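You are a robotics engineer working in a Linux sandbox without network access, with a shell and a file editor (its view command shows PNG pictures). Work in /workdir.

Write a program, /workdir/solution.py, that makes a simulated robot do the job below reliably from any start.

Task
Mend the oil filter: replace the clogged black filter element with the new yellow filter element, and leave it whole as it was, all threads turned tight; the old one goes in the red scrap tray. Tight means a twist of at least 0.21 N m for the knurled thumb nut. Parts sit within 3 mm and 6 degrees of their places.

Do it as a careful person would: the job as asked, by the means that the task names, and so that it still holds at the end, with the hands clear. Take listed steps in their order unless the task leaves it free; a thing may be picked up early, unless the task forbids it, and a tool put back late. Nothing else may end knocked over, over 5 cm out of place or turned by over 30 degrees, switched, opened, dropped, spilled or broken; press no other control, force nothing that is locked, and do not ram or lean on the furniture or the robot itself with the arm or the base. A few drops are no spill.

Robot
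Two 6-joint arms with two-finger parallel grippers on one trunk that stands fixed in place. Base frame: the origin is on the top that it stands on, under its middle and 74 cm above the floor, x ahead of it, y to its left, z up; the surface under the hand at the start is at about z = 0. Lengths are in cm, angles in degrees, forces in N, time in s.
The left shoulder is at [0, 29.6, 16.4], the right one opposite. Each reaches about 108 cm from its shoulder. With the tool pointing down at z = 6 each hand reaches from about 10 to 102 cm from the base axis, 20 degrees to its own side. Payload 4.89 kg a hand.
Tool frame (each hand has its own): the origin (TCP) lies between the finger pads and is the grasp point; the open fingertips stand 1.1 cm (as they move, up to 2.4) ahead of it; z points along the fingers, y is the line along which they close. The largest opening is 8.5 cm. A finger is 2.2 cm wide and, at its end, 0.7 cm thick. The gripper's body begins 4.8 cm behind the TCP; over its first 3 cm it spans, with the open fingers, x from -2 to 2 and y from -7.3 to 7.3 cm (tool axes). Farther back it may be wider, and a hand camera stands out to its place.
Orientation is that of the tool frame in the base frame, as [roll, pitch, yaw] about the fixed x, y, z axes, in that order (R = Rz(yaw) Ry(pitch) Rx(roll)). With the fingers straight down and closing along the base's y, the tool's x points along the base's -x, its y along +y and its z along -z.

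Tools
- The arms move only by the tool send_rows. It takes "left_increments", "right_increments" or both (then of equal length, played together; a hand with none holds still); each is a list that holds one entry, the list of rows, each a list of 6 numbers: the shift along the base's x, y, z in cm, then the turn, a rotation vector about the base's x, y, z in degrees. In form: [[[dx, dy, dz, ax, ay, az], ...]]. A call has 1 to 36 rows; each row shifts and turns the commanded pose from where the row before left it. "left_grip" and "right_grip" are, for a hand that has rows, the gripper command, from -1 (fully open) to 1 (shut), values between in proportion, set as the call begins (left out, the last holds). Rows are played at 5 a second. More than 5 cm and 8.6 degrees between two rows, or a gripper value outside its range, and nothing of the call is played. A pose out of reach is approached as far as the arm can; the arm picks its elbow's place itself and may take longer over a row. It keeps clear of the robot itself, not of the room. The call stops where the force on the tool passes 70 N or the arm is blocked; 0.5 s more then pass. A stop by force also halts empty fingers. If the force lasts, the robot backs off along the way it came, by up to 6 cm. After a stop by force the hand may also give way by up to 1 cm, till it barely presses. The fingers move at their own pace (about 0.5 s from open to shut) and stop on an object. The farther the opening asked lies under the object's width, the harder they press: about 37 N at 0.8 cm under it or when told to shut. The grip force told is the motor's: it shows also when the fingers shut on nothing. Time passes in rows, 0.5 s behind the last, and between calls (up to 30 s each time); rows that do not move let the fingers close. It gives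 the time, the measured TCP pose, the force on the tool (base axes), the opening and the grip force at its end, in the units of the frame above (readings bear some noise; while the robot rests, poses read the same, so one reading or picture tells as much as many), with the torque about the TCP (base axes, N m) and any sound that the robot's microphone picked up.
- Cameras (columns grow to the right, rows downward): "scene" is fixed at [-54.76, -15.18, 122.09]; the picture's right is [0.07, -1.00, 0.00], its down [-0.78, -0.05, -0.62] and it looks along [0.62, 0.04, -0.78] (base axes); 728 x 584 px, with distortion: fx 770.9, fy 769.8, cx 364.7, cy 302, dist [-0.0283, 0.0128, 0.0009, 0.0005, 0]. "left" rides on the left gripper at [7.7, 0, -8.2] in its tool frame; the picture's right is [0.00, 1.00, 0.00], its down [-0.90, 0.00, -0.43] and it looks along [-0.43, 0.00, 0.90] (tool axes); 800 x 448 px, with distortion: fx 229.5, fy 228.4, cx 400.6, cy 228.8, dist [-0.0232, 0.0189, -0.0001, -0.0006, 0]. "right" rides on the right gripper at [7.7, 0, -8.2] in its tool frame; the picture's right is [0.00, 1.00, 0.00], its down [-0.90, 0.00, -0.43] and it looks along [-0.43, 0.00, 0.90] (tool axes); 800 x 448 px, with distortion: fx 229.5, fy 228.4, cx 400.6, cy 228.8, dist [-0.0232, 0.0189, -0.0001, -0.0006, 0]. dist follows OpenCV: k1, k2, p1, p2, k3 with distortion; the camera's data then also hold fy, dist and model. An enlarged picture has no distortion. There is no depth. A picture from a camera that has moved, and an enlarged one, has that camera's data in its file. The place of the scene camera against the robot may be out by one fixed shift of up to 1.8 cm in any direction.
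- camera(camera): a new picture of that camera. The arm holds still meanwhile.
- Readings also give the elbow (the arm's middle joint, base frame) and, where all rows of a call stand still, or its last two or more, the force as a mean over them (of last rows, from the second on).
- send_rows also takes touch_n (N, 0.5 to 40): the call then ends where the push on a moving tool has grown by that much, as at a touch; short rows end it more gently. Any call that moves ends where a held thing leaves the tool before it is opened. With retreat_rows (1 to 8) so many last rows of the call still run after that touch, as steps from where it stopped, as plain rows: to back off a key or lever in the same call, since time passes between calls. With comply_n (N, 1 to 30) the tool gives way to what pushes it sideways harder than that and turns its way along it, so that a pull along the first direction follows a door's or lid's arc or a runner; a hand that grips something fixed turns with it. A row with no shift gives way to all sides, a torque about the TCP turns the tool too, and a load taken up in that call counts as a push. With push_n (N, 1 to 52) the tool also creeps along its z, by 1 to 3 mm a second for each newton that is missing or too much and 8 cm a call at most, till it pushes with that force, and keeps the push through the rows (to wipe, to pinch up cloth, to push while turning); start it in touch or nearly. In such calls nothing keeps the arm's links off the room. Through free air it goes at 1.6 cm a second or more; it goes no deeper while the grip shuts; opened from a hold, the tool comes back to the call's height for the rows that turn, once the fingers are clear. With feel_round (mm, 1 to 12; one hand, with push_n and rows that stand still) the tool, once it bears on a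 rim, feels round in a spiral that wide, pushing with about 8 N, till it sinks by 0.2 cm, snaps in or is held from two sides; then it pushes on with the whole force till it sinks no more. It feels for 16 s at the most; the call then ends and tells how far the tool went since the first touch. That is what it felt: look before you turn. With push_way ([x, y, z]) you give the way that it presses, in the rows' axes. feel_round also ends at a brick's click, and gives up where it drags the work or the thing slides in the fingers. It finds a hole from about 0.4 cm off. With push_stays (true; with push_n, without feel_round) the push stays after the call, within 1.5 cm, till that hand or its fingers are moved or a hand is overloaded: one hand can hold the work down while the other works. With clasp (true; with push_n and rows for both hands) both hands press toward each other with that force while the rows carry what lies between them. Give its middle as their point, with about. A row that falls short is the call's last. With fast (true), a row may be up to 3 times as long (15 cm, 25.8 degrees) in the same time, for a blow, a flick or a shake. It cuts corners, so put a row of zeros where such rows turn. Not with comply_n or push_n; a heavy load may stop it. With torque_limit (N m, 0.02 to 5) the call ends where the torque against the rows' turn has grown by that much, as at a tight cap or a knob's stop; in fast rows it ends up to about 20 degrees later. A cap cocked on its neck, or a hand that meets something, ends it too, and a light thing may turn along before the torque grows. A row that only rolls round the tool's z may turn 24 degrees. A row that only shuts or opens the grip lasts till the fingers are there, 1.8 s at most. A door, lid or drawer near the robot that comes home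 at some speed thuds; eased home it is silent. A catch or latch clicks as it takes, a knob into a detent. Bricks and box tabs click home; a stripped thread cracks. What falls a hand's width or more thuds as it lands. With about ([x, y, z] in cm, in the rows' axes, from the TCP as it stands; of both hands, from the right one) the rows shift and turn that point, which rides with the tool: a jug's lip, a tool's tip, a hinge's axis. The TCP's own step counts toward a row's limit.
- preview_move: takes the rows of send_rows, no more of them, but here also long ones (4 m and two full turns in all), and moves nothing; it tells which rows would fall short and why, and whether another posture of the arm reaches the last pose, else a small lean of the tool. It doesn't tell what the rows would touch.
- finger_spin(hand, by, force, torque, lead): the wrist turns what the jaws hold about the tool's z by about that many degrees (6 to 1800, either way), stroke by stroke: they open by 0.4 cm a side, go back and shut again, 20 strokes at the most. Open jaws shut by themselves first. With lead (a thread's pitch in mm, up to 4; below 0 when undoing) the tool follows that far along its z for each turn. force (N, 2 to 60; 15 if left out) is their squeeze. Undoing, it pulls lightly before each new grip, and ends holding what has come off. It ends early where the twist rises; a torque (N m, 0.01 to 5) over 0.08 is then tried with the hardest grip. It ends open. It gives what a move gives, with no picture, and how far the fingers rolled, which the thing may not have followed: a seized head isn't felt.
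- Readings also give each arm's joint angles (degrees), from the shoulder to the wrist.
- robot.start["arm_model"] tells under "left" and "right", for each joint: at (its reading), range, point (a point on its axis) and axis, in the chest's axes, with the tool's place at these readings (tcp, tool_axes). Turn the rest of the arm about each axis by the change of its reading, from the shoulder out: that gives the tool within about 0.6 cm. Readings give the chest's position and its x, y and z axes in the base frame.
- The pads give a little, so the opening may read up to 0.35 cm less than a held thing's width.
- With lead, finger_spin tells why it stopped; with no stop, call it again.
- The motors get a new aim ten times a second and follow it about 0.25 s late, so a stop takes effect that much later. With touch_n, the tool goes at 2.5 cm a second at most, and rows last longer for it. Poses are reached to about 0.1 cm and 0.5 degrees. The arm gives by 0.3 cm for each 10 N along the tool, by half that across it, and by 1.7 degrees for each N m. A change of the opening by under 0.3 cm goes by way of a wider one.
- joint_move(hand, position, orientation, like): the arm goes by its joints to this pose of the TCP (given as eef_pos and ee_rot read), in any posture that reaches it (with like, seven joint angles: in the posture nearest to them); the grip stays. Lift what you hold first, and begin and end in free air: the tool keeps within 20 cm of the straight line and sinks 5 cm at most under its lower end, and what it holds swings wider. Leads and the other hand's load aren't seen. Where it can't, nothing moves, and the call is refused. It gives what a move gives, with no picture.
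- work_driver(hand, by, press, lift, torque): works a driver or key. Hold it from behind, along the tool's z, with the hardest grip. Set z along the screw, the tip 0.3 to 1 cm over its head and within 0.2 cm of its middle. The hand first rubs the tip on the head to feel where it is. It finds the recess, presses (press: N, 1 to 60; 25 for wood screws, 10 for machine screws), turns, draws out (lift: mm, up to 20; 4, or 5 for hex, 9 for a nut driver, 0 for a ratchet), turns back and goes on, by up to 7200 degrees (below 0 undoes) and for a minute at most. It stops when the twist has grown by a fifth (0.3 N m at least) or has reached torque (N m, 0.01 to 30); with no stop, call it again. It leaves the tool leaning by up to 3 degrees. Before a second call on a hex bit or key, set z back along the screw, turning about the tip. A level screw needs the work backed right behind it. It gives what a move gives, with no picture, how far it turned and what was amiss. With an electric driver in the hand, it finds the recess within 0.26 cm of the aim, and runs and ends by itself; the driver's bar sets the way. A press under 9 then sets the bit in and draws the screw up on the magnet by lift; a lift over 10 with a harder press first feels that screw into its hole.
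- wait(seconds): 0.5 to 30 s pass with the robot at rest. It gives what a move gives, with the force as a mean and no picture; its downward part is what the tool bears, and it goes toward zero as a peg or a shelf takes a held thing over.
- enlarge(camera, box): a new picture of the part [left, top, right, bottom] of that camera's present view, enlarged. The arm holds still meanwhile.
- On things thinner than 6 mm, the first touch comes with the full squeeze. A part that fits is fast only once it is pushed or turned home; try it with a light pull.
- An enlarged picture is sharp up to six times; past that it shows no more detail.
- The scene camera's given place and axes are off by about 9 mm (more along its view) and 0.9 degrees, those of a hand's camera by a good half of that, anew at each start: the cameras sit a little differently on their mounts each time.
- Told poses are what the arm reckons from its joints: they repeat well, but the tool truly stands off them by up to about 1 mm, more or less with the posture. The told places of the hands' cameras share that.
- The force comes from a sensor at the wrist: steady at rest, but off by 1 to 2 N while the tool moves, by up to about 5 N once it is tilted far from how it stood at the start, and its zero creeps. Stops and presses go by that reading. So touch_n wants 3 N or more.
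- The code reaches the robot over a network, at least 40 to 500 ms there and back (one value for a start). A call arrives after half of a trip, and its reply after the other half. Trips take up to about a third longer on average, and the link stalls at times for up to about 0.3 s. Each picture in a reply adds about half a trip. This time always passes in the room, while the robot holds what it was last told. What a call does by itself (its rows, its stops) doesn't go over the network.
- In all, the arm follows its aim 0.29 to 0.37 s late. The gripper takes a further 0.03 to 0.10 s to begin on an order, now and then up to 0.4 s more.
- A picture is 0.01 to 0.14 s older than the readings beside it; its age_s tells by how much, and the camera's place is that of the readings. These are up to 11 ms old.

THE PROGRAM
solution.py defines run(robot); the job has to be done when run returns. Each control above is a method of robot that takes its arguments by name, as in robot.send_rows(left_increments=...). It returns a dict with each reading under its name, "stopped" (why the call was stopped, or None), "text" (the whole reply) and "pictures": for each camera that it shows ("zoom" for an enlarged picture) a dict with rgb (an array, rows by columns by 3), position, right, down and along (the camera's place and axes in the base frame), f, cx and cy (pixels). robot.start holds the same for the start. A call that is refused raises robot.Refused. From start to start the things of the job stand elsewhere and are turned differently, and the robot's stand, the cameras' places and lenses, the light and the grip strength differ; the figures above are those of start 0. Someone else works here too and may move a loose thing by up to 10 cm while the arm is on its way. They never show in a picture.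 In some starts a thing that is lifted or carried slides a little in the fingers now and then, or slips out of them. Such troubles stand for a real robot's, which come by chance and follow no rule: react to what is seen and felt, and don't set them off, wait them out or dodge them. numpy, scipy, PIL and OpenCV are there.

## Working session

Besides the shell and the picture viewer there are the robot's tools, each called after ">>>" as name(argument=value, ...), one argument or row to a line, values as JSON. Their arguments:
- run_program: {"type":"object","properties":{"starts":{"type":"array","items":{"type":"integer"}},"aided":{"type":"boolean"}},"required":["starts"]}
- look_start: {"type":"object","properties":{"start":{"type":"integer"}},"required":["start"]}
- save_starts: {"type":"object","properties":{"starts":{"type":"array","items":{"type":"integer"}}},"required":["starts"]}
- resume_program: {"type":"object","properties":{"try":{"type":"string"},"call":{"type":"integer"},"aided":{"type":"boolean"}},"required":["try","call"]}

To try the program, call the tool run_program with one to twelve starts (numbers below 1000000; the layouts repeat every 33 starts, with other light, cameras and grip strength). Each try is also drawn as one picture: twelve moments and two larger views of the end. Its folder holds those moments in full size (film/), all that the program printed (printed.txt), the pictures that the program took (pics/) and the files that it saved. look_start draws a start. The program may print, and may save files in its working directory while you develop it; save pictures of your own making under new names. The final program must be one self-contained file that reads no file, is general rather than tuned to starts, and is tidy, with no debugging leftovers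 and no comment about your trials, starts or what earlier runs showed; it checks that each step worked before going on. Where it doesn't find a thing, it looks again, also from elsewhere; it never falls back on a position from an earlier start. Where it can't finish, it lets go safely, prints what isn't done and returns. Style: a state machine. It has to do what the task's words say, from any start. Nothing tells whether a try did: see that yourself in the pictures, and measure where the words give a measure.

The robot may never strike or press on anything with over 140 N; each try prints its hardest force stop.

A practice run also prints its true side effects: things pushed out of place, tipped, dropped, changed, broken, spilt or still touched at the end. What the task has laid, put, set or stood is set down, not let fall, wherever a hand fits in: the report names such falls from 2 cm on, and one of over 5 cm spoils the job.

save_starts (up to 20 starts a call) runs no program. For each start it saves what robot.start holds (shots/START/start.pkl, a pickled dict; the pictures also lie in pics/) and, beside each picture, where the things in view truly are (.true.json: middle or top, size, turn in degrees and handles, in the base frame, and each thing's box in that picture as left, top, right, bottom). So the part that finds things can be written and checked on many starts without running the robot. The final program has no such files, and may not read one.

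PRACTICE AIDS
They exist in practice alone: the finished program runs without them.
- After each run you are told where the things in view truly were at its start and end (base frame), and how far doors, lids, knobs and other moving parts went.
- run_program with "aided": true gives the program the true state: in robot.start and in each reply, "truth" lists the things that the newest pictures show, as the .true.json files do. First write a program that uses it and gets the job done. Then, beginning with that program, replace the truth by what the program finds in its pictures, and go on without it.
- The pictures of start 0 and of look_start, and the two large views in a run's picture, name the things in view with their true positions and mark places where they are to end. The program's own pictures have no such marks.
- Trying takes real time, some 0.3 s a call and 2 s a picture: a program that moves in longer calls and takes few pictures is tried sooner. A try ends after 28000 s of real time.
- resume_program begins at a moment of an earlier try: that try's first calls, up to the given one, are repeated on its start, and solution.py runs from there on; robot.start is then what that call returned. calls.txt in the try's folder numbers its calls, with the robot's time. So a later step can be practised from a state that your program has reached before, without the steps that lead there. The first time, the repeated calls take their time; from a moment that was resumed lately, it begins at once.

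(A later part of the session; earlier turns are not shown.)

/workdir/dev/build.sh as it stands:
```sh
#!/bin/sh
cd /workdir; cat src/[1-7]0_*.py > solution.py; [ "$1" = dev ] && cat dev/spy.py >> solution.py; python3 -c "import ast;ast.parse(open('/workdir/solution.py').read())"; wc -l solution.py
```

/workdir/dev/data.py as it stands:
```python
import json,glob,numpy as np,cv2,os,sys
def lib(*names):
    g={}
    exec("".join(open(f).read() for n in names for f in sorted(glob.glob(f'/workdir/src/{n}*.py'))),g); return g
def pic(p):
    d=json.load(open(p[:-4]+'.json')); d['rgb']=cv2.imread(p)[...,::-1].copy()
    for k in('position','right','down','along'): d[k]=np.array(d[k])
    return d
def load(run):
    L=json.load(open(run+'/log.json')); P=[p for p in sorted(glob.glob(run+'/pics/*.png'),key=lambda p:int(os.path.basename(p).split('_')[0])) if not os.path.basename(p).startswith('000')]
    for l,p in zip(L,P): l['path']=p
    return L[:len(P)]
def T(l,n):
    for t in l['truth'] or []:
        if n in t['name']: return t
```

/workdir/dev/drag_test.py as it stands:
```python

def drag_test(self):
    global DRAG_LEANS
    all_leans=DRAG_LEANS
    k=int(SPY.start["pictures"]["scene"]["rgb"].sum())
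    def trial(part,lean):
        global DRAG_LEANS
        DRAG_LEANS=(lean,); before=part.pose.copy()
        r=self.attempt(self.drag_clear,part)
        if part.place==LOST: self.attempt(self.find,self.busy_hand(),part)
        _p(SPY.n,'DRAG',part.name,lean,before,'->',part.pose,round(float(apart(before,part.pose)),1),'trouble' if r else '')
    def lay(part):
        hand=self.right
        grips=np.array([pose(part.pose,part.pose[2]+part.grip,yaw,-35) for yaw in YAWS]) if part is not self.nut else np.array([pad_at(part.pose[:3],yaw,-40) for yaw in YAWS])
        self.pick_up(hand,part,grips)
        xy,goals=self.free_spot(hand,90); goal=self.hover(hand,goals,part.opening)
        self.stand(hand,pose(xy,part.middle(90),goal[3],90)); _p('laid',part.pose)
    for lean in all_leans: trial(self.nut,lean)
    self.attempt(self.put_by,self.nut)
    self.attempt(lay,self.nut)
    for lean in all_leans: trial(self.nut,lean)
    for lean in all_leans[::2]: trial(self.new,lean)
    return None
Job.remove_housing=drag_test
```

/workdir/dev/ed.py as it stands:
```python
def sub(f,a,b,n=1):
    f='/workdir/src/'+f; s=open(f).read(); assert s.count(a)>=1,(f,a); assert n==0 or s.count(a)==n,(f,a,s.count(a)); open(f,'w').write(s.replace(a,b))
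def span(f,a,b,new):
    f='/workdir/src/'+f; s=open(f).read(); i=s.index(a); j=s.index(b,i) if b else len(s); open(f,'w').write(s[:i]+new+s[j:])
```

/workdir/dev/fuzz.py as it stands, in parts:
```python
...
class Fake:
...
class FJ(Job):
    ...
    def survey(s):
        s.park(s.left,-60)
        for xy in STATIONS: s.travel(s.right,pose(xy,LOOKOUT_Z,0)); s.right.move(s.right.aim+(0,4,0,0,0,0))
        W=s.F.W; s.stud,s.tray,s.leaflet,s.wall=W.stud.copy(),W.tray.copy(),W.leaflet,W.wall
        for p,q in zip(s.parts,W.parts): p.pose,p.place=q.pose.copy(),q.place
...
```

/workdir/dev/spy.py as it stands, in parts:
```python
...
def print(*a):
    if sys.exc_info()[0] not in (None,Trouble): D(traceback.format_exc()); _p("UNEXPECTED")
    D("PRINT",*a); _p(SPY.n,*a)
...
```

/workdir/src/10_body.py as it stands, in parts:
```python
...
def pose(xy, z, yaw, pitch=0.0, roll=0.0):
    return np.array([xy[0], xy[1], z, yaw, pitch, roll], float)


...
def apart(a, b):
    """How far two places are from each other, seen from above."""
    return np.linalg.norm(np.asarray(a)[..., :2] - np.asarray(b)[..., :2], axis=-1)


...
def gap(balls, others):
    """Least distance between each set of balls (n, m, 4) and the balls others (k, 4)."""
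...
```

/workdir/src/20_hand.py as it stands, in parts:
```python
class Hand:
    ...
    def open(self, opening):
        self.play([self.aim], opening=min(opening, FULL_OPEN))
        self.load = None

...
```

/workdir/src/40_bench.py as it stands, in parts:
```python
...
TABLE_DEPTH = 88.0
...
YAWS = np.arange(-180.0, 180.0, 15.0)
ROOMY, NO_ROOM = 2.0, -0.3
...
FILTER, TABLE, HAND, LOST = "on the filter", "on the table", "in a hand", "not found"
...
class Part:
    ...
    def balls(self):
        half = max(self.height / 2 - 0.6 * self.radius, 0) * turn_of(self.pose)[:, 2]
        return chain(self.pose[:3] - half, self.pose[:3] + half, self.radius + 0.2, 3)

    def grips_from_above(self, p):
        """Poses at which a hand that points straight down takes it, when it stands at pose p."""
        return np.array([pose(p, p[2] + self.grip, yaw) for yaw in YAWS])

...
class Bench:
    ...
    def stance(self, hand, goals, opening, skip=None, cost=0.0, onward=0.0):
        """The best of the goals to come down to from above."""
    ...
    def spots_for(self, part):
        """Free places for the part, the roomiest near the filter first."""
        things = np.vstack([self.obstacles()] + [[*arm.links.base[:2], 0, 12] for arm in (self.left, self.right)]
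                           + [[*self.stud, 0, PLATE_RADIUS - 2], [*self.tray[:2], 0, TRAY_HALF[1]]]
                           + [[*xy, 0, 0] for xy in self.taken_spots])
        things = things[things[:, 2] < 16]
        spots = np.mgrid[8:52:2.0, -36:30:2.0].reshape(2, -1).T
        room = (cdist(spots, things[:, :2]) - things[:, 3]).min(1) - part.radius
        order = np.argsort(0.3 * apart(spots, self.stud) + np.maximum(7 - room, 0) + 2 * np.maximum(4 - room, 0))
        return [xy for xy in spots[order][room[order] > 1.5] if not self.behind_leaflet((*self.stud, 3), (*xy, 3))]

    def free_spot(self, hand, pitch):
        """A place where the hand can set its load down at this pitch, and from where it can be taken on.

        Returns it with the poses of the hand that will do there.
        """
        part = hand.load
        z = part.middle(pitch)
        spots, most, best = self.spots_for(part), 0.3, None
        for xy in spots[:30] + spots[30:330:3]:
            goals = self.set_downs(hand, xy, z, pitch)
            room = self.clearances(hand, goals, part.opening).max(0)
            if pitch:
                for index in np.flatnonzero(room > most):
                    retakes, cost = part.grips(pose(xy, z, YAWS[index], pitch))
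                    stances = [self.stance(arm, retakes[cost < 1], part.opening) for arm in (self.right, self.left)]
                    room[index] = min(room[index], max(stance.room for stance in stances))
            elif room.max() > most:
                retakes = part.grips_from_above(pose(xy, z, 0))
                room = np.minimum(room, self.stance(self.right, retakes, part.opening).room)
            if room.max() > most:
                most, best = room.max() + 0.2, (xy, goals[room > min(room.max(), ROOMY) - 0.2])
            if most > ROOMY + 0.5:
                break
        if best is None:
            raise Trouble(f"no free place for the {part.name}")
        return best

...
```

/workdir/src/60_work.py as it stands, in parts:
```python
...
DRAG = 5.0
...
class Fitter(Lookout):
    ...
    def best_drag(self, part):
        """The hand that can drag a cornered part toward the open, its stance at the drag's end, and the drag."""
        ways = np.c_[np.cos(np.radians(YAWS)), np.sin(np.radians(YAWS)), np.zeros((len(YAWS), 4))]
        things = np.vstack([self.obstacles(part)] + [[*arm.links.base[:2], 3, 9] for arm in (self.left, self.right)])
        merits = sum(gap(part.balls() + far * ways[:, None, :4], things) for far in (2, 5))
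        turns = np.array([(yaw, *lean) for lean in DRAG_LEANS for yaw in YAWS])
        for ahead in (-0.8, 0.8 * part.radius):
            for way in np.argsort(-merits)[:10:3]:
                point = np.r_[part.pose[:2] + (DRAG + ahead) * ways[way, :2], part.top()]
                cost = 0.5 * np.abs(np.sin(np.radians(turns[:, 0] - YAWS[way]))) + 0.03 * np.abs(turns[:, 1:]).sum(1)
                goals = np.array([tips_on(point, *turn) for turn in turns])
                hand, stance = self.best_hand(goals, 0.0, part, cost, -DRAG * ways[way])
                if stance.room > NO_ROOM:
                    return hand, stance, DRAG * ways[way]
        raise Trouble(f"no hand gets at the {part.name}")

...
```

>>> run_program(
  starts=[1,6],
  aided=true,
)

```text
start 1: the program ran to its end; ended at 2306 s after 833 calls; force stops 0; side effects: of nut on the floor; picture: runs/036_start1/film.png
truly, at the start (base frame, cm): yellow filter element middle [25.8, -25.1, 2.9], turned -117.0 degrees; blue filter housing middle [26.0, -10.0, 8.1], turned -90.0 degrees; knurled thumb nut middle [26.0, -10.0, 12.8], turned -90.0 degrees; red scrap tray top [21.9, 14.4, 0.4], turned -92.0 degrees; leaflet middle [56.1, -12.8, 13.3], turned -84.0 degrees
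truly, at the end (base frame, cm): yellow filter element middle [30.8, -36.3, 2.9], turned -119.0 degrees; blue filter housing middle [26.0, -10.0, 8.1], turned -90.0 degrees; red scrap tray top [21.9, 14.4, 0.4], turned -92.0 degrees; leaflet middle [56.1, -12.8, 13.3], turned -84.0 degrees
0) [ -1.79 -20.42   0.85   0.     0.     0.  ] -> [ -6.83 -20.45   0.85   0.     0.     0.  ] 5.0 
248 Trouble: the thumb nut is nowhere to be seen.
275 Trouble: the thumb nut is nowhere to be seen.
276 DRAG thumb nut (0, 35) [ -6.83 -20.45   0.85   0.     0.     0.  ] -> [ -6.83 -20.45   0.85   0.     0.     0.  ] 0.0 trouble
311 Trouble: the thumb nut is nowhere to be seen.
339 Trouble: the thumb nut is nowhere to be seen.
340 DRAG thumb nut (0, -35) [ -6.83 -20.45   0.85   0.     0.     0.  ] -> [ -6.83 -20.45   0.85   0.     0.     0.  ] 0.0 trouble
366 Trouble: the thumb nut is nowhere to be seen.
371 Trouble: the thumb nut is not where it was.
419 Trouble: the thumb nut is nowhere to be seen.
451 Trouble: the thumb nut is nowhere to be seen.
452 DRAG thumb nut (0, 0) [ -6.83 -20.45   0.85   0.     0.     0.  ] -> [ -6.83 -20.45   0.85   0.     0.     0.  ] 0.0 trouble
489 Trouble: the thumb nut is nowhere to be seen.
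520 Trouble: the thumb nut is nowhere to be seen.
521 DRAG thumb nut (25, 0) [ -6.83 -20.45   0.85   0.     0.     0.  ] -> [ -6.83 -20.45   0.85   0.     0.     0.  ] 0.0 trouble
561 Trouble: the thumb nut is nowhere to be seen.
590 Trouble: the right arm stopped: it fell short.
591 DRAG thumb nut (50, 0) [ -6.83 -20.45   0.85   0.     0.     0.  ] -> [ -6.83 -20.45   0.85   0.     0.     0.  ] 0.0 trouble
626 Trouble: the thumb nut is nowhere to be seen.
656 Trouble: the thumb nut is nowhere to be seen.
657 DRAG thumb nut (-25, 0) [ -6.83 -20.45   0.85   0.     0.     0.  ] -> [ -6.83 -20.45   0.85   0.     0.     0.  ] 0.0 trouble
699 Trouble: the thumb nut is nowhere to be seen.
727 Trouble: the thumb nut is nowhere to be seen.
728 DRAG thumb nut (0, 35) [ -6.83 -20.45   0.85   0.     0.     0.  ] -> [ -6.83 -20.45   0.85   0.     0.     0.  ] 0.0 trouble
764 Trouble: the thumb nut is nowhere to be seen.
793 Trouble: the thumb nut is nowhere to be seen.
794 DRAG thumb nut (0, -35) [ -6.83 -20.45   0.85   0.     0.     0.  ] -> [ -6.83 -20.45   0.85   0.     0.     0.  ] 0.0 trouble
806 DRAG new element (0, 0) [ 26.41 -25.38   2.9    0.     0.     0.  ] -> [ 26.43 -30.1    2.9    0.24   0.     0.  ] 4.7 
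821 DRAG new element (50, 0) [ 26.43 -30.1    2.9    0.24   0.     0.  ] -> [ 28.66 -32.     2.9    0.     0.     0.  ] 2.9 
833 DRAG new element (0, 35) [ 28.66 -32.     2.9    0.     0.     0.  ] -> [ 31.02 -36.29   2.9    0.     0.     0.  ] 4.9 
833 Done: the new element is in, the nut is tight and the old element is in the tray.

start 6: the program ran to its end; ended at 933 s after 440 calls; force stops 0; side effects: of nut on the floor; picture: runs/036_start6/film.png
truly, at the start (base frame, cm): yellow filter element middle [41.6, -9.0, 2.9], turned -91.0 degrees; blue filter housing middle [26.0, -10.0, 8.1], turned -90.0 degrees; knurled thumb nut middle [26.0, -10.0, 12.8], turned -90.0 degrees; red scrap tray top [32.6, 15.4, 0.4], turned -59.0 degrees; leaflet middle [57.0, -12.7, 13.3], turned -88.0 degrees; red scrap tray middle [32.6, 15.4, 1.4], turned -59.0 degrees
truly, at the end (base frame, cm): yellow filter element middle [37.3, -22.0, 2.9], turned -85.0 degrees; blue filter housing middle [26.0, -10.0, 8.1], turned -90.0 degrees; knurled thumb nut middle [53.0, -13.7, -73.1], turned -48.0 degrees; red scrap tray top [32.6, 15.4, 0.4], turned -59.0 degrees; leaflet middle [57.0, -12.7, 13.3], turned -88.0 degrees; red scrap tray middle [32.6, 15.4, 1.4], turned -59.0 degrees
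170 DRAG thumb nut (0, 0) [  32.12  -25.92    0.85 -120.      0.      0.  ] -> [ 32.22 -30.41   0.85   0.     0.     0.  ] 4.5 
186 DRAG thumb nut (25, 0) [ 32.22 -30.41   0.85   0.     0.     0.  ] -> [ 30.14 -34.24   0.85   0.     0.     0.  ] 4.4 
201 DRAG thumb nut (50, 0) [ 30.14 -34.24   0.85   0.     0.     0.  ] -> [ 30.06 -39.26   0.85   0.     0.     0.  ] 5.0 
213 DRAG thumb nut (-25, 0) [ 30.06 -39.26   0.85   0.     0.     0.  ] -> [ 31.29 -43.92   0.85   0.     0.     0.  ] 4.8 
225 DRAG thumb nut (0, 35) [ 31.29 -43.92   0.85   0.     0.     0.  ] -> [ 32.48 -48.3    0.85   0.     0.     0.  ] 4.5 
237 DRAG thumb nut (0, -35) [ 32.48 -48.3    0.85   0.     0.     0.  ] -> [ 33.81 -52.83   0.85   0.     0.     0.  ] 4.7 
laid [ 13.95 -22.01   1.6  150.15  90.     0.  ]
276 DRAG thumb nut (0, 0) [ 13.95 -22.01   1.6  150.15  90.     0.  ] -> [  11.54  -21.45    0.85 -180.   -180.      0.  ] 2.5 
296 DRAG thumb nut (25, 0) [  11.54  -21.45    0.85 -180.   -180.      0.  ] -> [  6.77 -20.01   0.85   0.   180.     0.  ] 5.0 
311 DRAG thumb nut (50, 0) [  6.77 -20.01   0.85   0.   180.     0.  ] -> [  1.83 -18.71   0.85   0.   180.     0.  ] 5.1 
323 DRAG thumb nut (-25, 0) [  1.83 -18.71   0.85   0.   180.     0.  ] -> [ -2.63 -20.     0.85   0.   180.     0.  ] 4.6 
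335 DRAG thumb nut (0, 35) [ -2.63 -20.     0.85   0.   180.     0.  ] -> [ -7.72 -19.83   0.85   1.45 180.     0.  ] 5.1 
373 Trouble: the thumb nut is nowhere to be seen.
400 Trouble: the thumb nut is nowhere to be seen.
401 DRAG thumb nut (0, -35) [ -7.72 -19.83   0.85   1.45 180.     0.  ] -> [ -7.72 -19.83   0.85   1.45 180.     0.  ] 0.0 trouble
413 DRAG new element (0, 0) [41.61 -9.06  2.9   0.    0.    0.  ] -> [ 40.5  -13.99   2.9    1.26   0.     0.  ] 5.0 
428 DRAG new element (50, 0) [ 40.5  -13.99   2.9    1.26   0.     0.  ] -> [ 38.57 -16.86   2.9   -2.54   0.     0.  ] 3.5 
440 DRAG new element (0, 35) [ 38.57 -16.86   2.9   -2.54   0.     0.  ] -> [ 37.25 -22.1    2.9   -1.44   0.     0.  ] 5.4 
440 Done: the new element is in, the nut is tight and the old element is in the tray.
```

View /workdir/runs/036_start6/film.png

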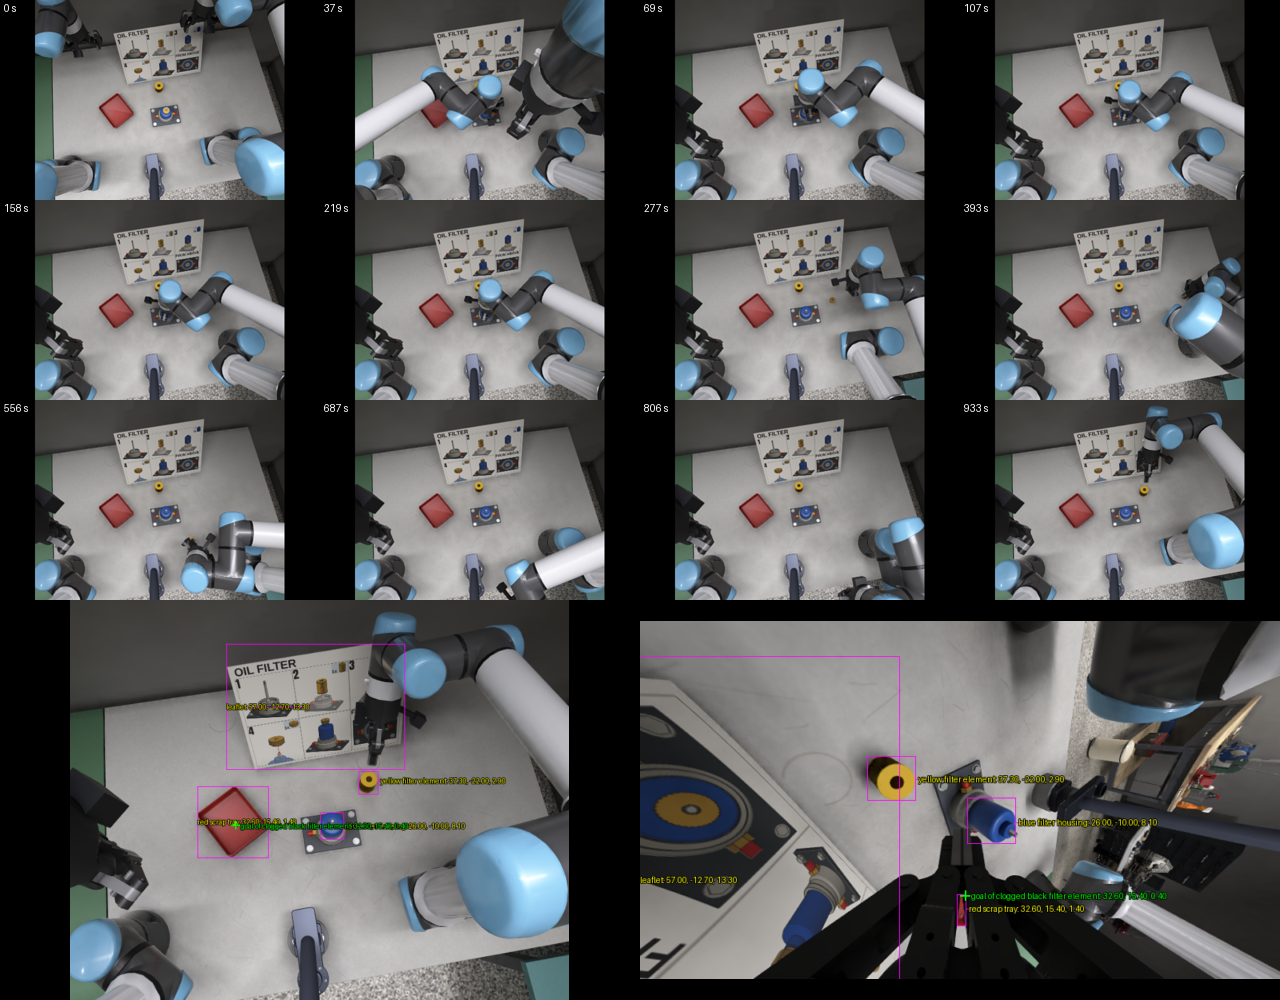

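```bash
cd /workdir; cat /tmp/fuzz_100.txt; grep -n "DRAG" runs/036_start1/printed.txt | head -6; grep -n "TABLE_DEPTH" src/*.py
```

```text
L12 111 False 2 210 {} ['205 Trouble: no free place for the housing.'] 111
L4 136 False 4 200 {} ['195 Trouble: no free place for the housing.'] 58
L12 177 False 2 413 {'fell short: mast': 96, 'load hits mast': 2} ['397 Trouble: no free place for the new element.'] 135
L5 203 False 1 212 {'fell short: mast': 1} ['211 Trouble: no clear way for the right arm.'] 168
ok 146 of 150 slips 282 {'fell short: mast': 2, 'load hits mast': 1}
1:167 DRAG thumb nut (0, 0) [   9.99  -13.9     0.85 -105.      0.      0.  ] -> [  5.93 -16.3    0.85   0.     0.     0.  ] 4.7 
2:183 DRAG thumb nut (25, 0) [  5.93 -16.3    0.85   0.     0.     0.  ] -> [  2.95 -19.02   0.85   0.     0.     0.  ] 4.0 
3:198 DRAG thumb nut (50, 0) [  2.95 -19.02   0.85   0.     0.     0.  ] -> [ -1.79 -20.42   0.85   0.     0.     0.  ] 4.9 
4:210 DRAG thumb nut (-25, 0) [ -1.79 -20.42   0.85   0.     0.     0.  ] -> [ -6.83 -20.45   0.85   0.     0.     0.  ] 5.0 
7:276 DRAG thumb nut (0, 35) [ -6.83 -20.45   0.85   0.     0.     0.  ] -> [ -6.83 -20.45   0.85   0.     0.     0.  ] 0.0 trouble
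10:340 DRAG thumb nut (0, -35) [ -6.83 -20.45   0.85   0.     0.     0.  ] -> [ -6.83 -20.45   0.85   0.     0.     0.  ] 0.0 trouble
src/40_bench.py:8:TABLE_DEPTH = 88.0
src/40_bench.py:247:        return 0 < gap(np.array([[[*p[:3], 0]]]), self.wall)[0] < TABLE_DEPTH and not self.behind_leaflet(eye, p)
```

```bash
cd /workdir; for s in 111 136 177 203; do echo == $s; cat /tmp/fuzz/$s.txt | cut -c1-220 | awk '{k=$0; sub(/^[0-9]+ /,"",k); if(k!=p) print; p=k}' | head -40; done; python3 -c "
import pickle,numpy as np
np.set_printoptions(precision=1,suppress=True)
SC=pickle.load(open('dev/scenes.pkl','rb'))
for l in (4,5,12): s=SC[l]; print(l,s['stud'],s['tray'],s['new'],s['leaflet'][:,:3].min(0),s['leaflet'][:,:3].max(0))
"
```

```text
== 111
48 pick_up left new element [  2.4 -29.    2.9   0.    0.    0. ] [  2.4 -29.    4.8 -75.  -12.    0. ] 0.0
60 SLIP new element [-10.5 -30.5   2.2 -15.2  90.    0. ] | get_element_ready/put_by/bring_in_reach/pick_up/rise_to/move
60 Trouble: the left arm stopped: the held thing left the tool.
71 pick_up right new element [-10.5 -30.5   2.2 -15.2  90.    0. ] [-10.1 -30.6   2.9 -15.2 -18.    0. ] 0.0
89 pick_up left new element [ 30.   24.    2.2 -30.   90.    0. ] [ 30.9  23.5   2.9 150.  -32.    0. ] 0.0
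163 SLIP thumb nut [ 8.2  0.6  1.6 44.8 90.   0. ] | remove_nut/put_by/set_aside/stand/lower/feel
163 Trouble: slipped out.
168 pick_up right thumb nut [ 8.2  0.6  1.6 44.8 90.   0. ] [  8.8   1.2   2.9 224.8 -32.    0. ] 0.0
189 Trouble: no free place for the housing.
210 Not done: stopped at the step 'remove housing'.
210 The thumb nut is on the table.
210 The housing is on the table.
210 The old element is on the filter.
210 The new element is on the table.
== 136
46 pick_up left new element [  3.3 -27.1   2.9   0.    0.    0. ] [  3.3 -27.1   4.8 -60.  -12.    0. ] 0.0
134 SLIP housing [27.8 17.8  2.9 27.7 90.   0. ] | remove_housing/put_by/set_aside/stand/lower/feel
134 Trouble: slipped out.
139 pick_up left housing [27.8 17.8  2.9 27.7 90.   0. ] [28.7 18.3  3.1 27.7 45.   0. ] 0.8
151 SLIP housing [  18.     4.5    2.9 -108.9   90.     0. ] | remove_housing/put_by/bring_in_reach/set_aside/hover/take_stance/travel
151 Trouble: the left arm stopped: the held thing left the tool.
155 pick_up right housing [  18.     4.5    2.9 -108.9   90.     0. ] [17.8  3.8  3.2 71.1  0.   0. ] 1.5
169 SLIP housing [15.4 32.4  3.9  0.   0.   0. ] | remove_housing/put_by/bring_in_reach/set_aside/stand/move
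169 Trouble: the right arm stopped: the held thing left the tool.
174 pick_up right housing [15.4 32.4  3.9  0.   0.   0. ] [ 15.4  32.4   4.8 120.  -12.    0. ] 0.0
182 Trouble: no free place for the housing.
198 SLIP housing [11.5 31.4  3.9  0.   0.   0. ] | give_up/set_down_here/feel
200 Not done: stopped at the step 'remove housing'.
200 The thumb nut is on the table.
200 The housing is on the table.
200 The old element is on the filter.
200 The new element is on the table.
== 177
48 pick_up left new element [  2.4 -29.    2.9   0.    0.    0. ] [  2.4 -29.    4.8 -75.  -12.    0. ] 0.0
118 SLIP thumb nut [ -1.8 -23.1   0.8   0.    0.    0. ] | remove_nut/put_by/lift_off/feel
118 Trouble: the thumb nut did not come up: the held thing left the tool.
124 pick_up left thumb nut [ -1.8 -23.1   0.8   0.    0.    0. ] [ -1.8 -23.1   2.5 -45.    0.    0. ] 0.0
172 pick_up right new element [  24.    28.     2.9 -135.     0.     0. ]  0.0
184 SLIP new element [-4.1 -7.5  2.9  0.   0.   0. ] | fit_new_element/fit/slide_on/lower/feel
184 Trouble: slipped out.
189 MOVED new element [-10.3  -1.2   2.9   0.    0.    0. ]
189 pick_up right new element [-4.1 -7.5  2.9  0.   0.   0. ] [-4.1 -7.5  4.8 75.   0.   0. ] 0.8
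192 Trouble: the new element is not where it was.
196 pick_up right new element [-10.3  -1.2   2.9   0.    0.    0. ] [-10.3  -1.2   4.8  30.  -22.    0. ] 0.0
204 EVENT fell short: mast right [-10.3  -1.2   9.9  30.  -22.    0. ] | fit_new_element/fit/slide_on/take/bring_in_reach/pick_up/rise_to/move
205 Trouble: the right arm stopped: it fell short.
207 EVENT load hits mast new element [-10.3  -1.2   7.5   0.    0.    0. ] | recover/work_free
207 EVENT fell short: mast right [-10.3  -1.2  10.3  30.  -22.    0. ] | recover/work_free
209 EVENT fell short: mast right [-10.7  -0.4   9.4  30.  -22.    0. ] | recover/work_free
211 EVENT fell short: mast right [-10.3  -1.2  10.3  30.  -22.    0. ] | recover/work_free
213 EVENT fell short: mast right [-10.7  -0.4   9.4  30.  -22.    0. ] | recover/work_free
215 EVENT fell short: mast right [-10.3  -1.2  10.3  30.  -22.    0. ] | recover/work_free
217 EVENT fell short: mast right [-10.7  -0.4   9.4  30.  -22.    0. ] | recover/work_free
219 EVENT fell short: mast right [-10.3  -1.2  12.1  30.  -22.    0. ] | fit_new_element/fit/slide_on/take/set_aside/hover/take_stance/travel/rise_to/move
220 Trouble: the right arm stopped: it fell short.
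222 EVENT fell short: mast right [-10.3  -1.2  10.3  30.  -22.    0. ] | recover/work_free
224 EVENT fell short: mast right [-10.7  -0.4   9.4  30.  -22.    0. ] | recover/work_free
226 EVENT fell short: mast right [-10.3  -1.2  10.3  30.  -22.    0. ] | recover/work_free
228 EVENT fell short: mast right [-10.7  -0.4   9.4  30.  -22.    0. ] | recover/work_free
230 EVENT fell short: mast right [-10.3  -1.2  10.3  30.  -22.    0. ] | recover/work_free
232 EVENT fell short: mast right [-10.7  -0.4   9.4  30.  -22.    0. ] | recover/work_free
234 EVENT fell short: mast right [-10.3  -1.2  12.1  30.  -22.    0. ] | fit_new_element/fit/slide_on/take/set_aside/hover/take_stance/travel/rise_to/move
235 Trouble: the right arm stopped: it fell short.
237 EVENT fell short: mast right [-10.3  -1.2  10.3  30.  -22.    0. ] | recover/work_free
239 EVENT fell short: mast right [-10.7  -0.4   9.4  30.  -22.    0. ] | recover/work_free
241 EVENT fell short: mast right [-10.3  -1.2  10.3  30.  -22.    0. ] | recover/work_free
243 EVENT fell short: mast right [-10.7  -0.4   9.4  30.  -22.    0. ] | recover/work_free
245 EVENT fell short: mast right [-10.3  -1.2  10.3  30.  -22.    0. ] | recover/work_free
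247 EVENT fell short: mast right [-10.7  -0.4   9.4  30.  -22.    0. ] | recover/work_free
249 EVENT fell short: mast right [-10.3  -1.2  12.1  30.  -22.    0. ] | fit_new_element/fit/slide_on/take/set_aside/hover/take_stance/travel/rise_to/move
250 Trouble: the right arm stopped: it fell short.
252 EVENT fell short: mast right [-10.3  -1.2  10.3  30.  -22.    0. ] | recover/work_free
254 EVENT fell short: mast right [-10.7  -0.4   9.4  30.  -22.    0. ] | recover/work_free
== 203
47 pick_up left new element [ 13.  -27.8   2.9   0.    0.    0. ] [ 13.  -27.8   4.8 -90.    0.    0. ] 0.0
131 SLIP housing [-9.   1.3  3.9  0.   0.   0. ] | remove_housing/put_by/lift_off/feel
131 Trouble: the housing did not come up: the held thing left the tool.
138 drag_clear housing [-9.   1.3  3.9  0.   0.   0. ]
142 EVENT fell short: mast right [-11.2   0.7  11.6 195.   25.   -0. ] | remove_housing/put_by/bring_in_reach/drag_clear
147 drag_clear housing [-9.   1.3  3.9  0.   0.   0. ]
198 Trouble: no clear way for the right arm.
200 drag_clear housing [-9.   1.3  3.9  0.   0.   0. ]
200 Trouble: no clear way for the right arm.
201 drag_clear housing [-9.   1.3  3.9  0.   0.   0. ]
201 Trouble: no clear way for the right arm.
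202 drag_clear housing [-9.   1.3  3.9  0.   0.   0. ]
202 Trouble: no clear way for the right arm.
203 drag_clear housing [-9.   1.3  3.9  0.   0.   0. ]
203 Trouble: no clear way for the right arm.
204 drag_clear housing [-9.   1.3  3.9  0.   0.   0. ]
204 Trouble: no clear way for the right arm.
205 drag_clear housing [-9.   1.3  3.9  0.   0.   0. ]
205 Trouble: no clear way for the right arm.
206 drag_clear housing [-9.   1.3  3.9  0.   0.   0. ]
206 Trouble: no clear way for the right arm.
207 drag_clear housing [-9.   1.3  3.9  0.   0.   0. ]
207 Trouble: no clear way for the right arm.
208 drag_clear housing [-9.   1.3  3.9  0.   0.   0. ]
208 Trouble: no clear way for the right arm.
209 drag_clear housing [-9.   1.3  3.9  0.   0.   0. ]
209 Trouble: no clear way for the right arm.
210 drag_clear housing [-9.   1.3  3.9  0.   0.   0. ]
210 Trouble: no clear way for the right arm.
211 drag_clear housing [-9.   1.3  3.9  0.   0.   0. ]
211 Trouble: no clear way for the right arm.
212 Not done: stopped at the step 'remove housing'.
212 The thumb nut is on the table.
212 The housing is on the table.
212 The old element is on the filter.
212 The new element is on the table.
4 [  6. -10.] [  9.2  18.9   1.4 -69.    0.    0. ] [  3.3 -27.1   2.9   0.    0.    0. ] [ 22.6 -32.   -0.4] [43.4 12.1 27.9]
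5 [ 11. -10.] [  22.4    8.4    1.4 -112.     0.     0. ] [ 13.  -27.8   2.9   0.    0.    0. ] [ 36.1 -29.9  -0.4] [52.3 12.1 27.4]
12 [  6. -10.] [  13.    15.8    1.4 -127.     0.     0. ] [  2.4 -29.    2.9   0.    0.    0. ] [ 20.5 -43.5  -0.4] [49.6  1.9 27.6]
```

```bash
cd /workdir && cat > dev/roommap.py <<'E'
import sys; sys.argv=sys.argv[:1]+sys.argv[1:]
sys.path.insert(0,'/workdir/dev')
import fuzz; from fuzz import *
for L in map(int,sys.argv[1:]):
    F=Fake(L,0); J=FJ(F); J.survey(); J.new.place=LOST; h=J.right; part=J.housing
    spots={tuple(s):i for i,s in enumerate(J.spots_for(part))}
    print('L',L,J.stud,J.tray[:2],len(spots))
    ys=np.arange(44,-45,-2.)
    print('    '+''.join('%-4d'%y for y in ys[::2]))
    for x in np.arange(52,-13,-2.):
        row=''
        for y in ys:
            r=J.stance(h,part.grips_from_above(pose((x,y),3.9,0))[::2],part.opening).room
            i=spots.get((x,y))
            c='.' if r<-0.3 else '0' if r<0.5 else '1' if r<1.5 else '2'
            row+=c+(' ' if i is None else '*' if i<30 else '+' if i<330 else '-')
        print('%3d '%x+row)
E
timeout 550 python3 dev/roommap.py 12 > /tmp/m12.txt & timeout 550 python3 dev/roommap.py 4 > /tmp/m4.txt; wait; cat /tmp/m12.txt /tmp/m4.txt
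```

```text
L 12 [  6. -10.] [13.  15.8] 158
    44  40  36  32  28  24  20  16  12  8   4   0   -4  -8  -12 -16 -20 -24 -28 -32 -36 -40 -44 
 52 . . . . . . . . . . . . . . . . . . . . . . . . . . . . . . . . . . . . . . . . . . . . . 
 50 . . . . . . . . . . . . . . . . . . . . . . . . . . . . . . . . . . . . . . . . . . . . . 
 48 . . . . . . . . . . . . . . . . . . . . . . . . . . . . . . . . . . . . . . . . . . . . . 
 46 . . . . . . . . .+.+.+.+.+.+.+.+.+. . . . . . .+. . . . . . . . . . . . . . . . . . . . . 
 44 . . . . . . . . .+.+.+.+.+.+.+.+.+. . . . . . . . . . . . . . . . . . . . . . . . . . . . 
 42 . . . . . . . . 0+0+0+0+.+.+.+.+.+.+. . . . . . . . . . . . . . . . . . . . . . . . . . . 
 40 . . . . 0 1 1 0 0+0+.+.+.+.+.+.+.+.*. . . . . . . . . . . . . . . . . . . . . . . . . . . 
 38 . . . . 1 1 1 0 0+.+.+.+.+.+.+.+.*.*.*. . . . . . . . . . . . . . . . . . . . . . . . . . 
 36 . . . 2 2 1 1 1 0+.+.+.+.+.+.+.*.*.*.+. . . . . . . . . . . . . . . . . . . . . . . . . . 
 34 . . . 2 2 2 2 1 0+.+.+.+.+.+.*.*.*.*.+.+. . . . . . . . . . . . . . . . . . . . . . . . 1 
 32 . . . 2 2 2 2 2 1+0+.+.+.+.+.+.+.*.*.+.+. . . . . . . . . . . . . . . . . . . . . . . 0 1 
 30 . . 2 2 2 2 2 2 1+0+.+.+.+.+.+.+.+.*.+. . . . . . . . . . . . . . . . . . . . . . . . . . 
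 28 . . 2 2 2 2 2 2 2+1+0+.+.+. . .+.+.*.+0 . . . . . . . . . . . . . . . . . . . . . . . . . 
 26 . . 2 2 2 2 2 2 2+2+0+.+. . . . . 0+1+1+. . . . . . . . . . . . . . . . . . . . . . . . . 
 24 . . 2 2 2 2 2 2 2+2+1+. . . . . 0 1 2+2+1 . . . . . . . . . . . . 0 1 . . . . . .+. . . . 
 22 . . 2 2 2 2 2 2 2+2+2+1 0 . 0 1 1 1 2 2+2 1 . 0 . . . . . . 0 1 1 2 . . . .+.+.+.+. . . . 
 20 . 1 1 2 2 2 2 2 2+2+2 1 1 1 1 2 2 1 1 2 2 2 1 1 1 . . 0 1 1 2 2 2 . .+.+.+.*.+. . . . . . 
 18 . . . 0 0 1 2 2 2+2 1 1 2 1 0 0 1 2 1 1 2 2 2 2 2 1 1 2 1 1 2 2+.+.*.*.*.*.+. . . . . . . 
 16 . . . . . 0 1 2 2 1 1 2 1 1 0 1 0 1 2 1 2 2 1 1 1 1 1 2 2 2 2 2+.*.*.*.*.+. . . . . . . . 
 14 . . . . . . 0 1 1 1 2 2 0 1 1 1 0 0 1 1 2 2 2+2 2 1 0 1 0 1 2 2 .+.*.*.*. . . . . . . . . 
 12 . . . . . . . 0 2 1 1 1 0 0 1 1 0 1 2 1 1 2 1 1 0 0 . . . 0 0 . . .+.*.+. . . . . . . . . 
 10 . . . . . . . 0 2 1 2 1 1 1 0 0 1 2 1 0 1 2 1 . . . . . . . 0 . . . .*.+. . . . . . . . . 
  8 . . . . . . . . 1 1 1 2 2 1 0 1 2 1 1 1 1 0 . . . . . . . . . . . . .*. . . . . . . . . . 
  6 . . . . . . . . 1 1 1 1 2 2 1 2 1 0 2 1 0 . . . . . . . . . . . . . . . . . . . . . . . . 
  4 . . . . . . . . 1 2 2 1 1 2 1 0 . 0 0 0 . . . . . . . . . . . . . . . . . . . . . . . . . 
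  2 . . . . . . . . 1 2 2 2 2 1 0 . . . . . . . . . . . . . . . 0 . . . . . . . . . . . . . . 
  0 . . . . . . . . 1 2 2 2 2 0 . . . . . . . . . . . . . . . 0 0 . . . . . . . . . . . . . . 
 -2 . . . . . . . . 1 2 2 2 2 . . . . . . . . . . . . . . . 0 1 2 2 . . . . . . . . . . . . . 
 -4 . . . . . . . . 1 2 2 2 1 . . . . . . . . . . . . . . 0 1 2 2 2 . . . . . . . . . . . . . 
 -6 . . . . . . . . 1 2 2 2 1 . . . . . . . . . . . . . 0 1 2 2 2 2 . . . . . . . . . . . . . 
 -8 . . . . . . . . 1 2 2 2 1 . . . . . . . . . . . . . 1 2 2 2 2 2 2 . . . . . . . . . . . . 
-10 . . . . . . . . 1 2 2 2 1 . . . . . . . . . . . . . 1 2 2 2 2 2 2 2 . . . . . . . . . . . 
-12 . . . . . . . . 1 2 2 2 2 0 . . . . . . . . . . . 0 2 2 2 2 2 2 2 2 2 . . . . . . . . . . 
L 4 [  6. -10.] [ 9.2 18.9] 75
    44  40  36  32  28  24  20  16  12  8   4   0   -4  -8  -12 -16 -20 -24 -28 -32 -36 -40 -44 
 52 . . . . . . . . . . . . . . . . . . . . . . . . . . . . . . . . . . . . . . . . . . . . . 
 50 . . . . . . . . . . . . . . . . . . . . . . . . . . . . . . . . . . . . . . . . . . . . . 
 48 . . . . . . . . . . . . . . . . . . . . . . . . . . . . . . . . . . . . . . . . . . . . . 
 46 . . . . . . . . . . . . . . . . . . . . . . . . . . . . . . . . . . . . . . . . . . 1 1 1 
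 44 . . . . . . . . . . . . . . . . . . . . . . . . . . . . . . . . . . . . . . . . . 0 1 2 2 
 42 . . . . . . . . . . . . . . . . . . . . . . . . . . . . . . . . . . . . . . . . . 1 2 2 2 
 40 . . . . . . . . . . . . . . . . . . . . . . . . . . . . . . . . . . . . . . . . . 1 2 2 2 
 38 . . . . . . . . . . . . . . . . . . . . . . . . . . . . . . . . . . . . . . . . . 1 2 2 2 
 36 . . . . . . . . .+. . . . . . . . . . . . . . . . . . . . . . . . . . . . . . . . 1 2 2 2 
 34 . . . . . . . . .+.+. . . . . . . . . . . . . . . . . . . . . . . . . . . . . . . 1 2 2 2 
 32 . . . 0 . . . . .+.+.*. . . . . . . . . . . . . . . . . . . . . . . . . . . . . 0 1 2 2 2 
 30 . . . 1 0 . . . .+.+.*.+. . . . . . . . . . . . . . . . . . . . . . . . . . . . . . . . . 
 28 . . 2 2 2 0 . . .+.*.*.*.+.+. . . . . . . . . . . . . . . . . . . . . . . . . . . . . . . 
 26 . . 2 2 2 1 . . .+.*.*.+.+0+0 . . . . . . . . . . . . . . . . . . . . . . . . . . . . . . 
 24 . . 2 2 2 2 1 0 .+.+0+0+1+1+1 1 . . . . . . . . . . . . . . . . 0 0 0 . . . . . . . . . . 
 22 . . 2 2 2 2 2 1 1+1+1+2+2 1 1 2 1 0 0 . . 0 . 0 0 0 0 1 1 1 1 1 2 2 . . . . . . . . . . . 
 20 . 1 1 2 2 2 2 2 2+2 2 1 1 1 1 2 2 1 1 1 1 1 1 2 2 2 2 1 2 2 2 2 2 . . . . .+.+. . . . . . 
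 18 . . . . 0 1 2 2 2 1 1 1 2 2 1 1 1 1 1 2 2 2 2 2 2 2 2 2 2 2 2+2*.*.*.*.*.*.+. . . . . . . 
 16 . . . . . 0 1 2 1 1 2 2 2 1 1 2 1 1 2+2+2+2*2*2+2 2 2 2 2 2 2 2+.*.*.*.*.+. . . . . . . . 
 14 . . . . . . 0 1 1 1 1 1 0 0 1 2 1 1 2+2*2*2*2+2 2 1 0 1 0 1 2 2 .+.*.*.*. . . . . . . . . 
 12 . . . . . . . 0 1 1 1 0 1 1 0 2 2 1 2 2*2*2+1 1 0 0 . . . 0 0 . . .+.*.+. . . . . . . . . 
 10 . . . . . . . . 0 1 1 0 1 1 1 1 2 1 1 2+2+2 1 . . . . . . . 0 . . . .*.+. . . . . . . . . 
  8 . . . . . . . . 0 1 1 1 1 1 0 1 2 1 1 1 1 0 . . . . . . . . . . . . .*. . . . . . . . . . 
  6 . . . . . . . . 1 0 2 0 0 1 0 0 1 1 2 1 0 . . . . . . . . . . . . . . . . . . . . . . . . 
  4 . . . . . . . . 1 0 2 1 0 1 1 0 . 0 0 0 . . . . . . . . . . . . . . . . . . . . . . . . . 
  2 . . . . . . . . 1 1 2 1 1 1 0 . . . . . . . . . . . . . . . 0 . . . . . . . . . . . . . . 
  0 . . . . . . . . 1 2 1 1 2 0 . . . . . . . . . . . . . . . 0 0 . . . . . . . . . . . . . . 
 -2 . . . . . . . . 1 2 2 2 1 . . . . . . . . . . . . . . . 0 1 2 2 . . . . . . . . . . . . . 
 -4 . . . . . . . . 1 2 2 2 1 . . . . . . . . . . . . . . 0 1 2 2 2 . . . . . . . . . . . . . 
 -6 . . . . . . . . 1 2 2 2 1 . . . . . . . . . . . . . 0 1 2 2 2 2 . . . . . . . . . . . . . 
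 -8 . . . . . . . . 1 2 2 2 1 . . . . . . . . . . . . . 1 2 2 2 2 2 2 . . . . . . . . . . . . 
-10 . . . . . . . . 1 2 2 2 1 . . . . . . . . . . . . . 1 2 2 2 2 2 2 2 . . . . . . . . . . . 
-12 . . . . . . . . 1 2 2 2 2 0 . . . . . . . . . . . 0 2 2 2 2 2 2 2 2 2 . . . . . . . . . . 
```

```bash
cd /workdir && python3 - <<'E'
import sys; sys.path.insert(0,'dev')
from ed import *
sub('40_bench.py','np.mgrid[8:52:2.0, -36:30:2.0]','np.mgrid[8:52:2.0, -36:36:2.0]')
sub('40_bench.py','for xy in spots[:30] + spots[30:330:3]:','for count, xy in enumerate(spots[:30] + spots[30::3] + spots[31::3] + spots[32::3]):')
sub('40_bench.py','if most > ROOMY + 0.5:','if best and (most > ROOMY + 0.5 or count > 130):')
span('60_work.py','        merits = sum(gap(part.balls()','        turns = np.array','''        ends = [part.balls() + far * ways[:, None, :4] for far in (2, DRAG)]
        merits = sum(np.minimum(gap(end, things), 6) + np.minimum(TABLE_DEPTH - 12 - gap(end, self.wall), 0)
                     - 0.1 * apart(end[:, 1], self.stud) for end in ends)
''')
sub('60_work.py','''        for ahead in (-0.8, 0.8 * part.radius):
''','''        lean_cost = 0.03 * np.abs(turns[:, 1:]).sum(1) + 0.3 * self.dice.random(len(turns))
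        for ahead in (-0.8, 0.8 * part.radius):
''')
sub('60_work.py','cost = 0.5 * np.abs(np.sin(np.radians(turns[:, 0] - YAWS[way]))) + 0.03 * np.abs(turns[:, 1:]).sum(1)','cost = lean_cost + 0.5 * np.abs(np.sin(np.radians(turns[:, 0] - YAWS[way])))')
E
dev/build.sh; (timeout 560 python3 dev/fuzz.py 0 0 0.08 111 136 203 23 35 69 70 82 v 2>&1 | tail -20)
```

```text
1795 solution.py
L4 136 True 4 306 {}  28
L12 111 True 2 298 {}  30
L23 23 True 1 261 {}  6
L2 35 True 1 264 {}  8
L3 69 True 1 264 {}  7
L4 70 True 3 347 {}  21
L16 82 True 2 289 {'fell short: mast': 1}  10
L5 203 False 1 291 {'fell short: mast': 1} ['290 Trouble: no clear way for the right arm.'] 170
ok 7 of 8 slips 15 {'fell short: mast': 2}
```

```bash
cd /workdir; rm -rf src_bak_036; cp -r src src_bak_036; (nohup python3 dev/fuzz.py 250 400 0.08 > /tmp/fuzz_250.txt 2>&1 &) ; dev/build.sh dev
```

```text
1888 solution.py
```

>>> run_program(
  starts=[347,368,396,398,400,408],
  aided=true,
)

```text
start 347: the program ran to its end; ended at 675 s after 374 calls; force stops 0; side effects: none; picture: runs/037_start347/film.png
truly, at the start (base frame, cm): yellow filter element middle [-0.3, -30.4, 2.9], turned -120.0 degrees; blue filter housing middle [6.0, -10.0, 8.1], turned -90.0 degrees; knurled thumb nut middle [6.0, -10.0, 12.8], turned -90.0 degrees; leaflet middle [37.1, -14.9, 13.3], turned -91.0 degrees
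truly, at the end (base frame, cm): yellow filter element middle [6.0, -10.0, 7.1], turned -135.0 degrees; blue filter housing middle [6.0, -10.0, 8.1], turned 180.0 degrees; knurled thumb nut middle [6.0, -10.0, 12.8], turned 63.0 degrees; clogged black filter element middle [12.3, 16.2, 3.3], turned -75.0 degrees; red scrap tray top [12.9, 16.2, 0.4], turned -103.0 degrees
367 The thumb nut is tightened with 0.46 N m.
374 Done: the new element is in, the nut is tight and the old element is in the tray.

start 368: the program ran to its end; ended at 668 s after 393 calls; force stops 0; side effects: none; picture: runs/037_start368/film.png
truly, at the start (base frame, cm): yellow filter element middle [13.0, -27.8, 2.9], turned 74.0 degrees; blue filter housing middle [11.0, -10.0, 8.1], turned -90.0 degrees; knurled thumb nut middle [11.0, -10.0, 12.8], turned -90.0 degrees; red scrap tray top [22.4, 8.4, 0.4], turned -112.0 degrees; leaflet middle [44.4, -9.0, 13.3], turned -89.0 degrees
truly, at the end (base frame, cm): yellow filter element middle [11.0, -10.0, 7.1], turned 74.0 degrees; blue filter housing middle [11.0, -10.0, 8.1], turned 46.0 degrees; knurled thumb nut middle [11.0, -10.0, 12.8], turned -83.0 degrees; clogged black filter element middle [21.5, 8.6, 3.3], turned -75.0 degrees; red scrap tray top [22.4, 8.4, 0.4], turned -112.0 degrees
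386 The thumb nut is tightened with 0.34 N m.
393 Done: the new element is in, the nut is tight and the old element is in the tray.

start 396: the program ran to its end; ended at 715 s after 401 calls; force stops 0; side effects: none; picture: runs/037_start396/film.png
truly, at the start (base frame, cm): yellow filter element middle [28.5, -8.0, 2.9], turned 40.0 degrees; blue filter housing middle [18.4, -9.9, 8.1], turned -45.0 degrees; knurled thumb nut middle [18.4, -9.9, 12.8], turned -45.0 degrees; red scrap tray top [5.9, 17.8, 0.4], turned -41.0 degrees; leaflet middle [43.1, 1.5, 13.3], turned -45.0 degrees
truly, at the end (base frame, cm): yellow filter element middle [18.3, -9.9, 7.1], turned 41.0 degrees; blue filter housing middle [18.4, -9.9, 8.1], turned -101.0 degrees; knurled thumb nut middle [18.4, -9.9, 12.8], turned -38.0 degrees; clogged black filter element middle [6.8, 17.8, 3.3], turned 156.0 degrees; red scrap tray top [5.9, 17.8, 0.4], turned -41.0 degrees
238 Trouble: the right arm stopped: stopped in row 1 (right hand): the held thing left the tool; the commanded pose is now the measured one.
394 The thumb nut is tightened with 0.38 N m.
401 Done: the new element is in, the nut is tight and the old element is in the tray.

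start 398: the program ran to its end; ended at 697 s after 371 calls; force stops 0; side effects: none; picture: runs/037_start398/film.png
truly, at the start (base frame, cm): yellow filter element middle [6.6, -21.1, 2.9], turned 73.0 degrees; blue filter housing middle [11.0, 0.0, 8.1], turned -90.0 degrees; knurled thumb nut middle [11.0, 0.0, 12.8], turned -90.0 degrees; red scrap tray top [9.1, 17.5, 0.4], turned -70.0 degrees; leaflet middle [35.4, -13.0, 13.3], turned -87.0 degrees
truly, at the end (base frame, cm): yellow filter element middle [11.0, 0.0, 7.1], turned 168.0 degrees; blue filter housing middle [11.0, 0.0, 8.1], turned -97.0 degrees; knurled thumb nut middle [11.0, 0.0, 12.8], turned -155.0 degrees; clogged black filter element middle [8.7, 17.9, 3.3], turned 20.0 degrees; red scrap tray top [9.1, 17.5, 0.4], turned -70.0 degrees
80 Trouble: the new element is not where it was.
364 The thumb nut is tightened with 0.41 N m.
371 Done: the new element is in, the nut is tight and the old element is in the tray.

start 400: the program ran to its end; ended at 727 s after 411 calls; force stops 0; side effects: none; picture: runs/037_start400/film.png
truly, at the start (base frame, cm): yellow filter element middle [3.3, -27.1, 2.9], turned 18.0 degrees; blue filter housing middle [6.0, -10.0, 8.1], turned -90.0 degrees; knurled thumb nut middle [6.0, -10.0, 12.8], turned -90.0 degrees; red scrap tray top [9.2, 18.9, 0.4], turned -69.0 degrees; leaflet middle [34.1, -9.1, 13.3], turned -85.0 degrees
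truly, at the end (base frame, cm): yellow filter element middle [6.1, -10.0, 7.1], turned -57.0 degrees; blue filter housing middle [6.0, -10.0, 8.1], turned -88.0 degrees; knurled thumb nut middle [6.0, -10.0, 12.8], turned 102.0 degrees; clogged black filter element middle [8.9, 19.7, 3.3], turned -105.0 degrees; red scrap tray top [9.2, 18.9, 0.4], turned -69.0 degrees
403 The thumb nut is tightened with 0.38 N m.
411 Done: the new element is in, the nut is tight and the old element is in the tray.

start 408: the program ran to its end; ended at 780 s after 418 calls; force stops 0; side effects: none; picture: runs/037_start408/film.png
truly, at the start (base frame, cm): yellow filter element middle [2.4, -29.0, 2.9], turned -13.0 degrees; blue filter housing middle [6.0, -10.0, 8.1], turned -90.0 degrees; red scrap tray top [13.0, 15.8, 0.4], turned -127.0 degrees; leaflet middle [36.0, -20.5, 13.3], turned -72.0 degrees
truly, at the end (base frame, cm): yellow filter element middle [6.0, -10.0, 7.1], turned -45.0 degrees; blue filter housing middle [6.0, -9.9, 8.1], turned -105.0 degrees; knurled thumb nut middle [6.0, -10.0, 12.8], turned -107.0 degrees; clogged black filter element middle [13.0, 16.4, 3.3], turned -83.0 degrees; red scrap tray top [13.0, 15.8, 0.4], turned -127.0 degrees
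77 Trouble: the new element is not where it was.
98 Trouble: the left arm stopped: stopped in row 9 (left hand): the held thing left the tool; the commanded pose is now the measured one.
411 The thumb nut is tightened with 0.33 N m.
418 Done: the new element is in, the nut is tight and the old element is in the tray.
```

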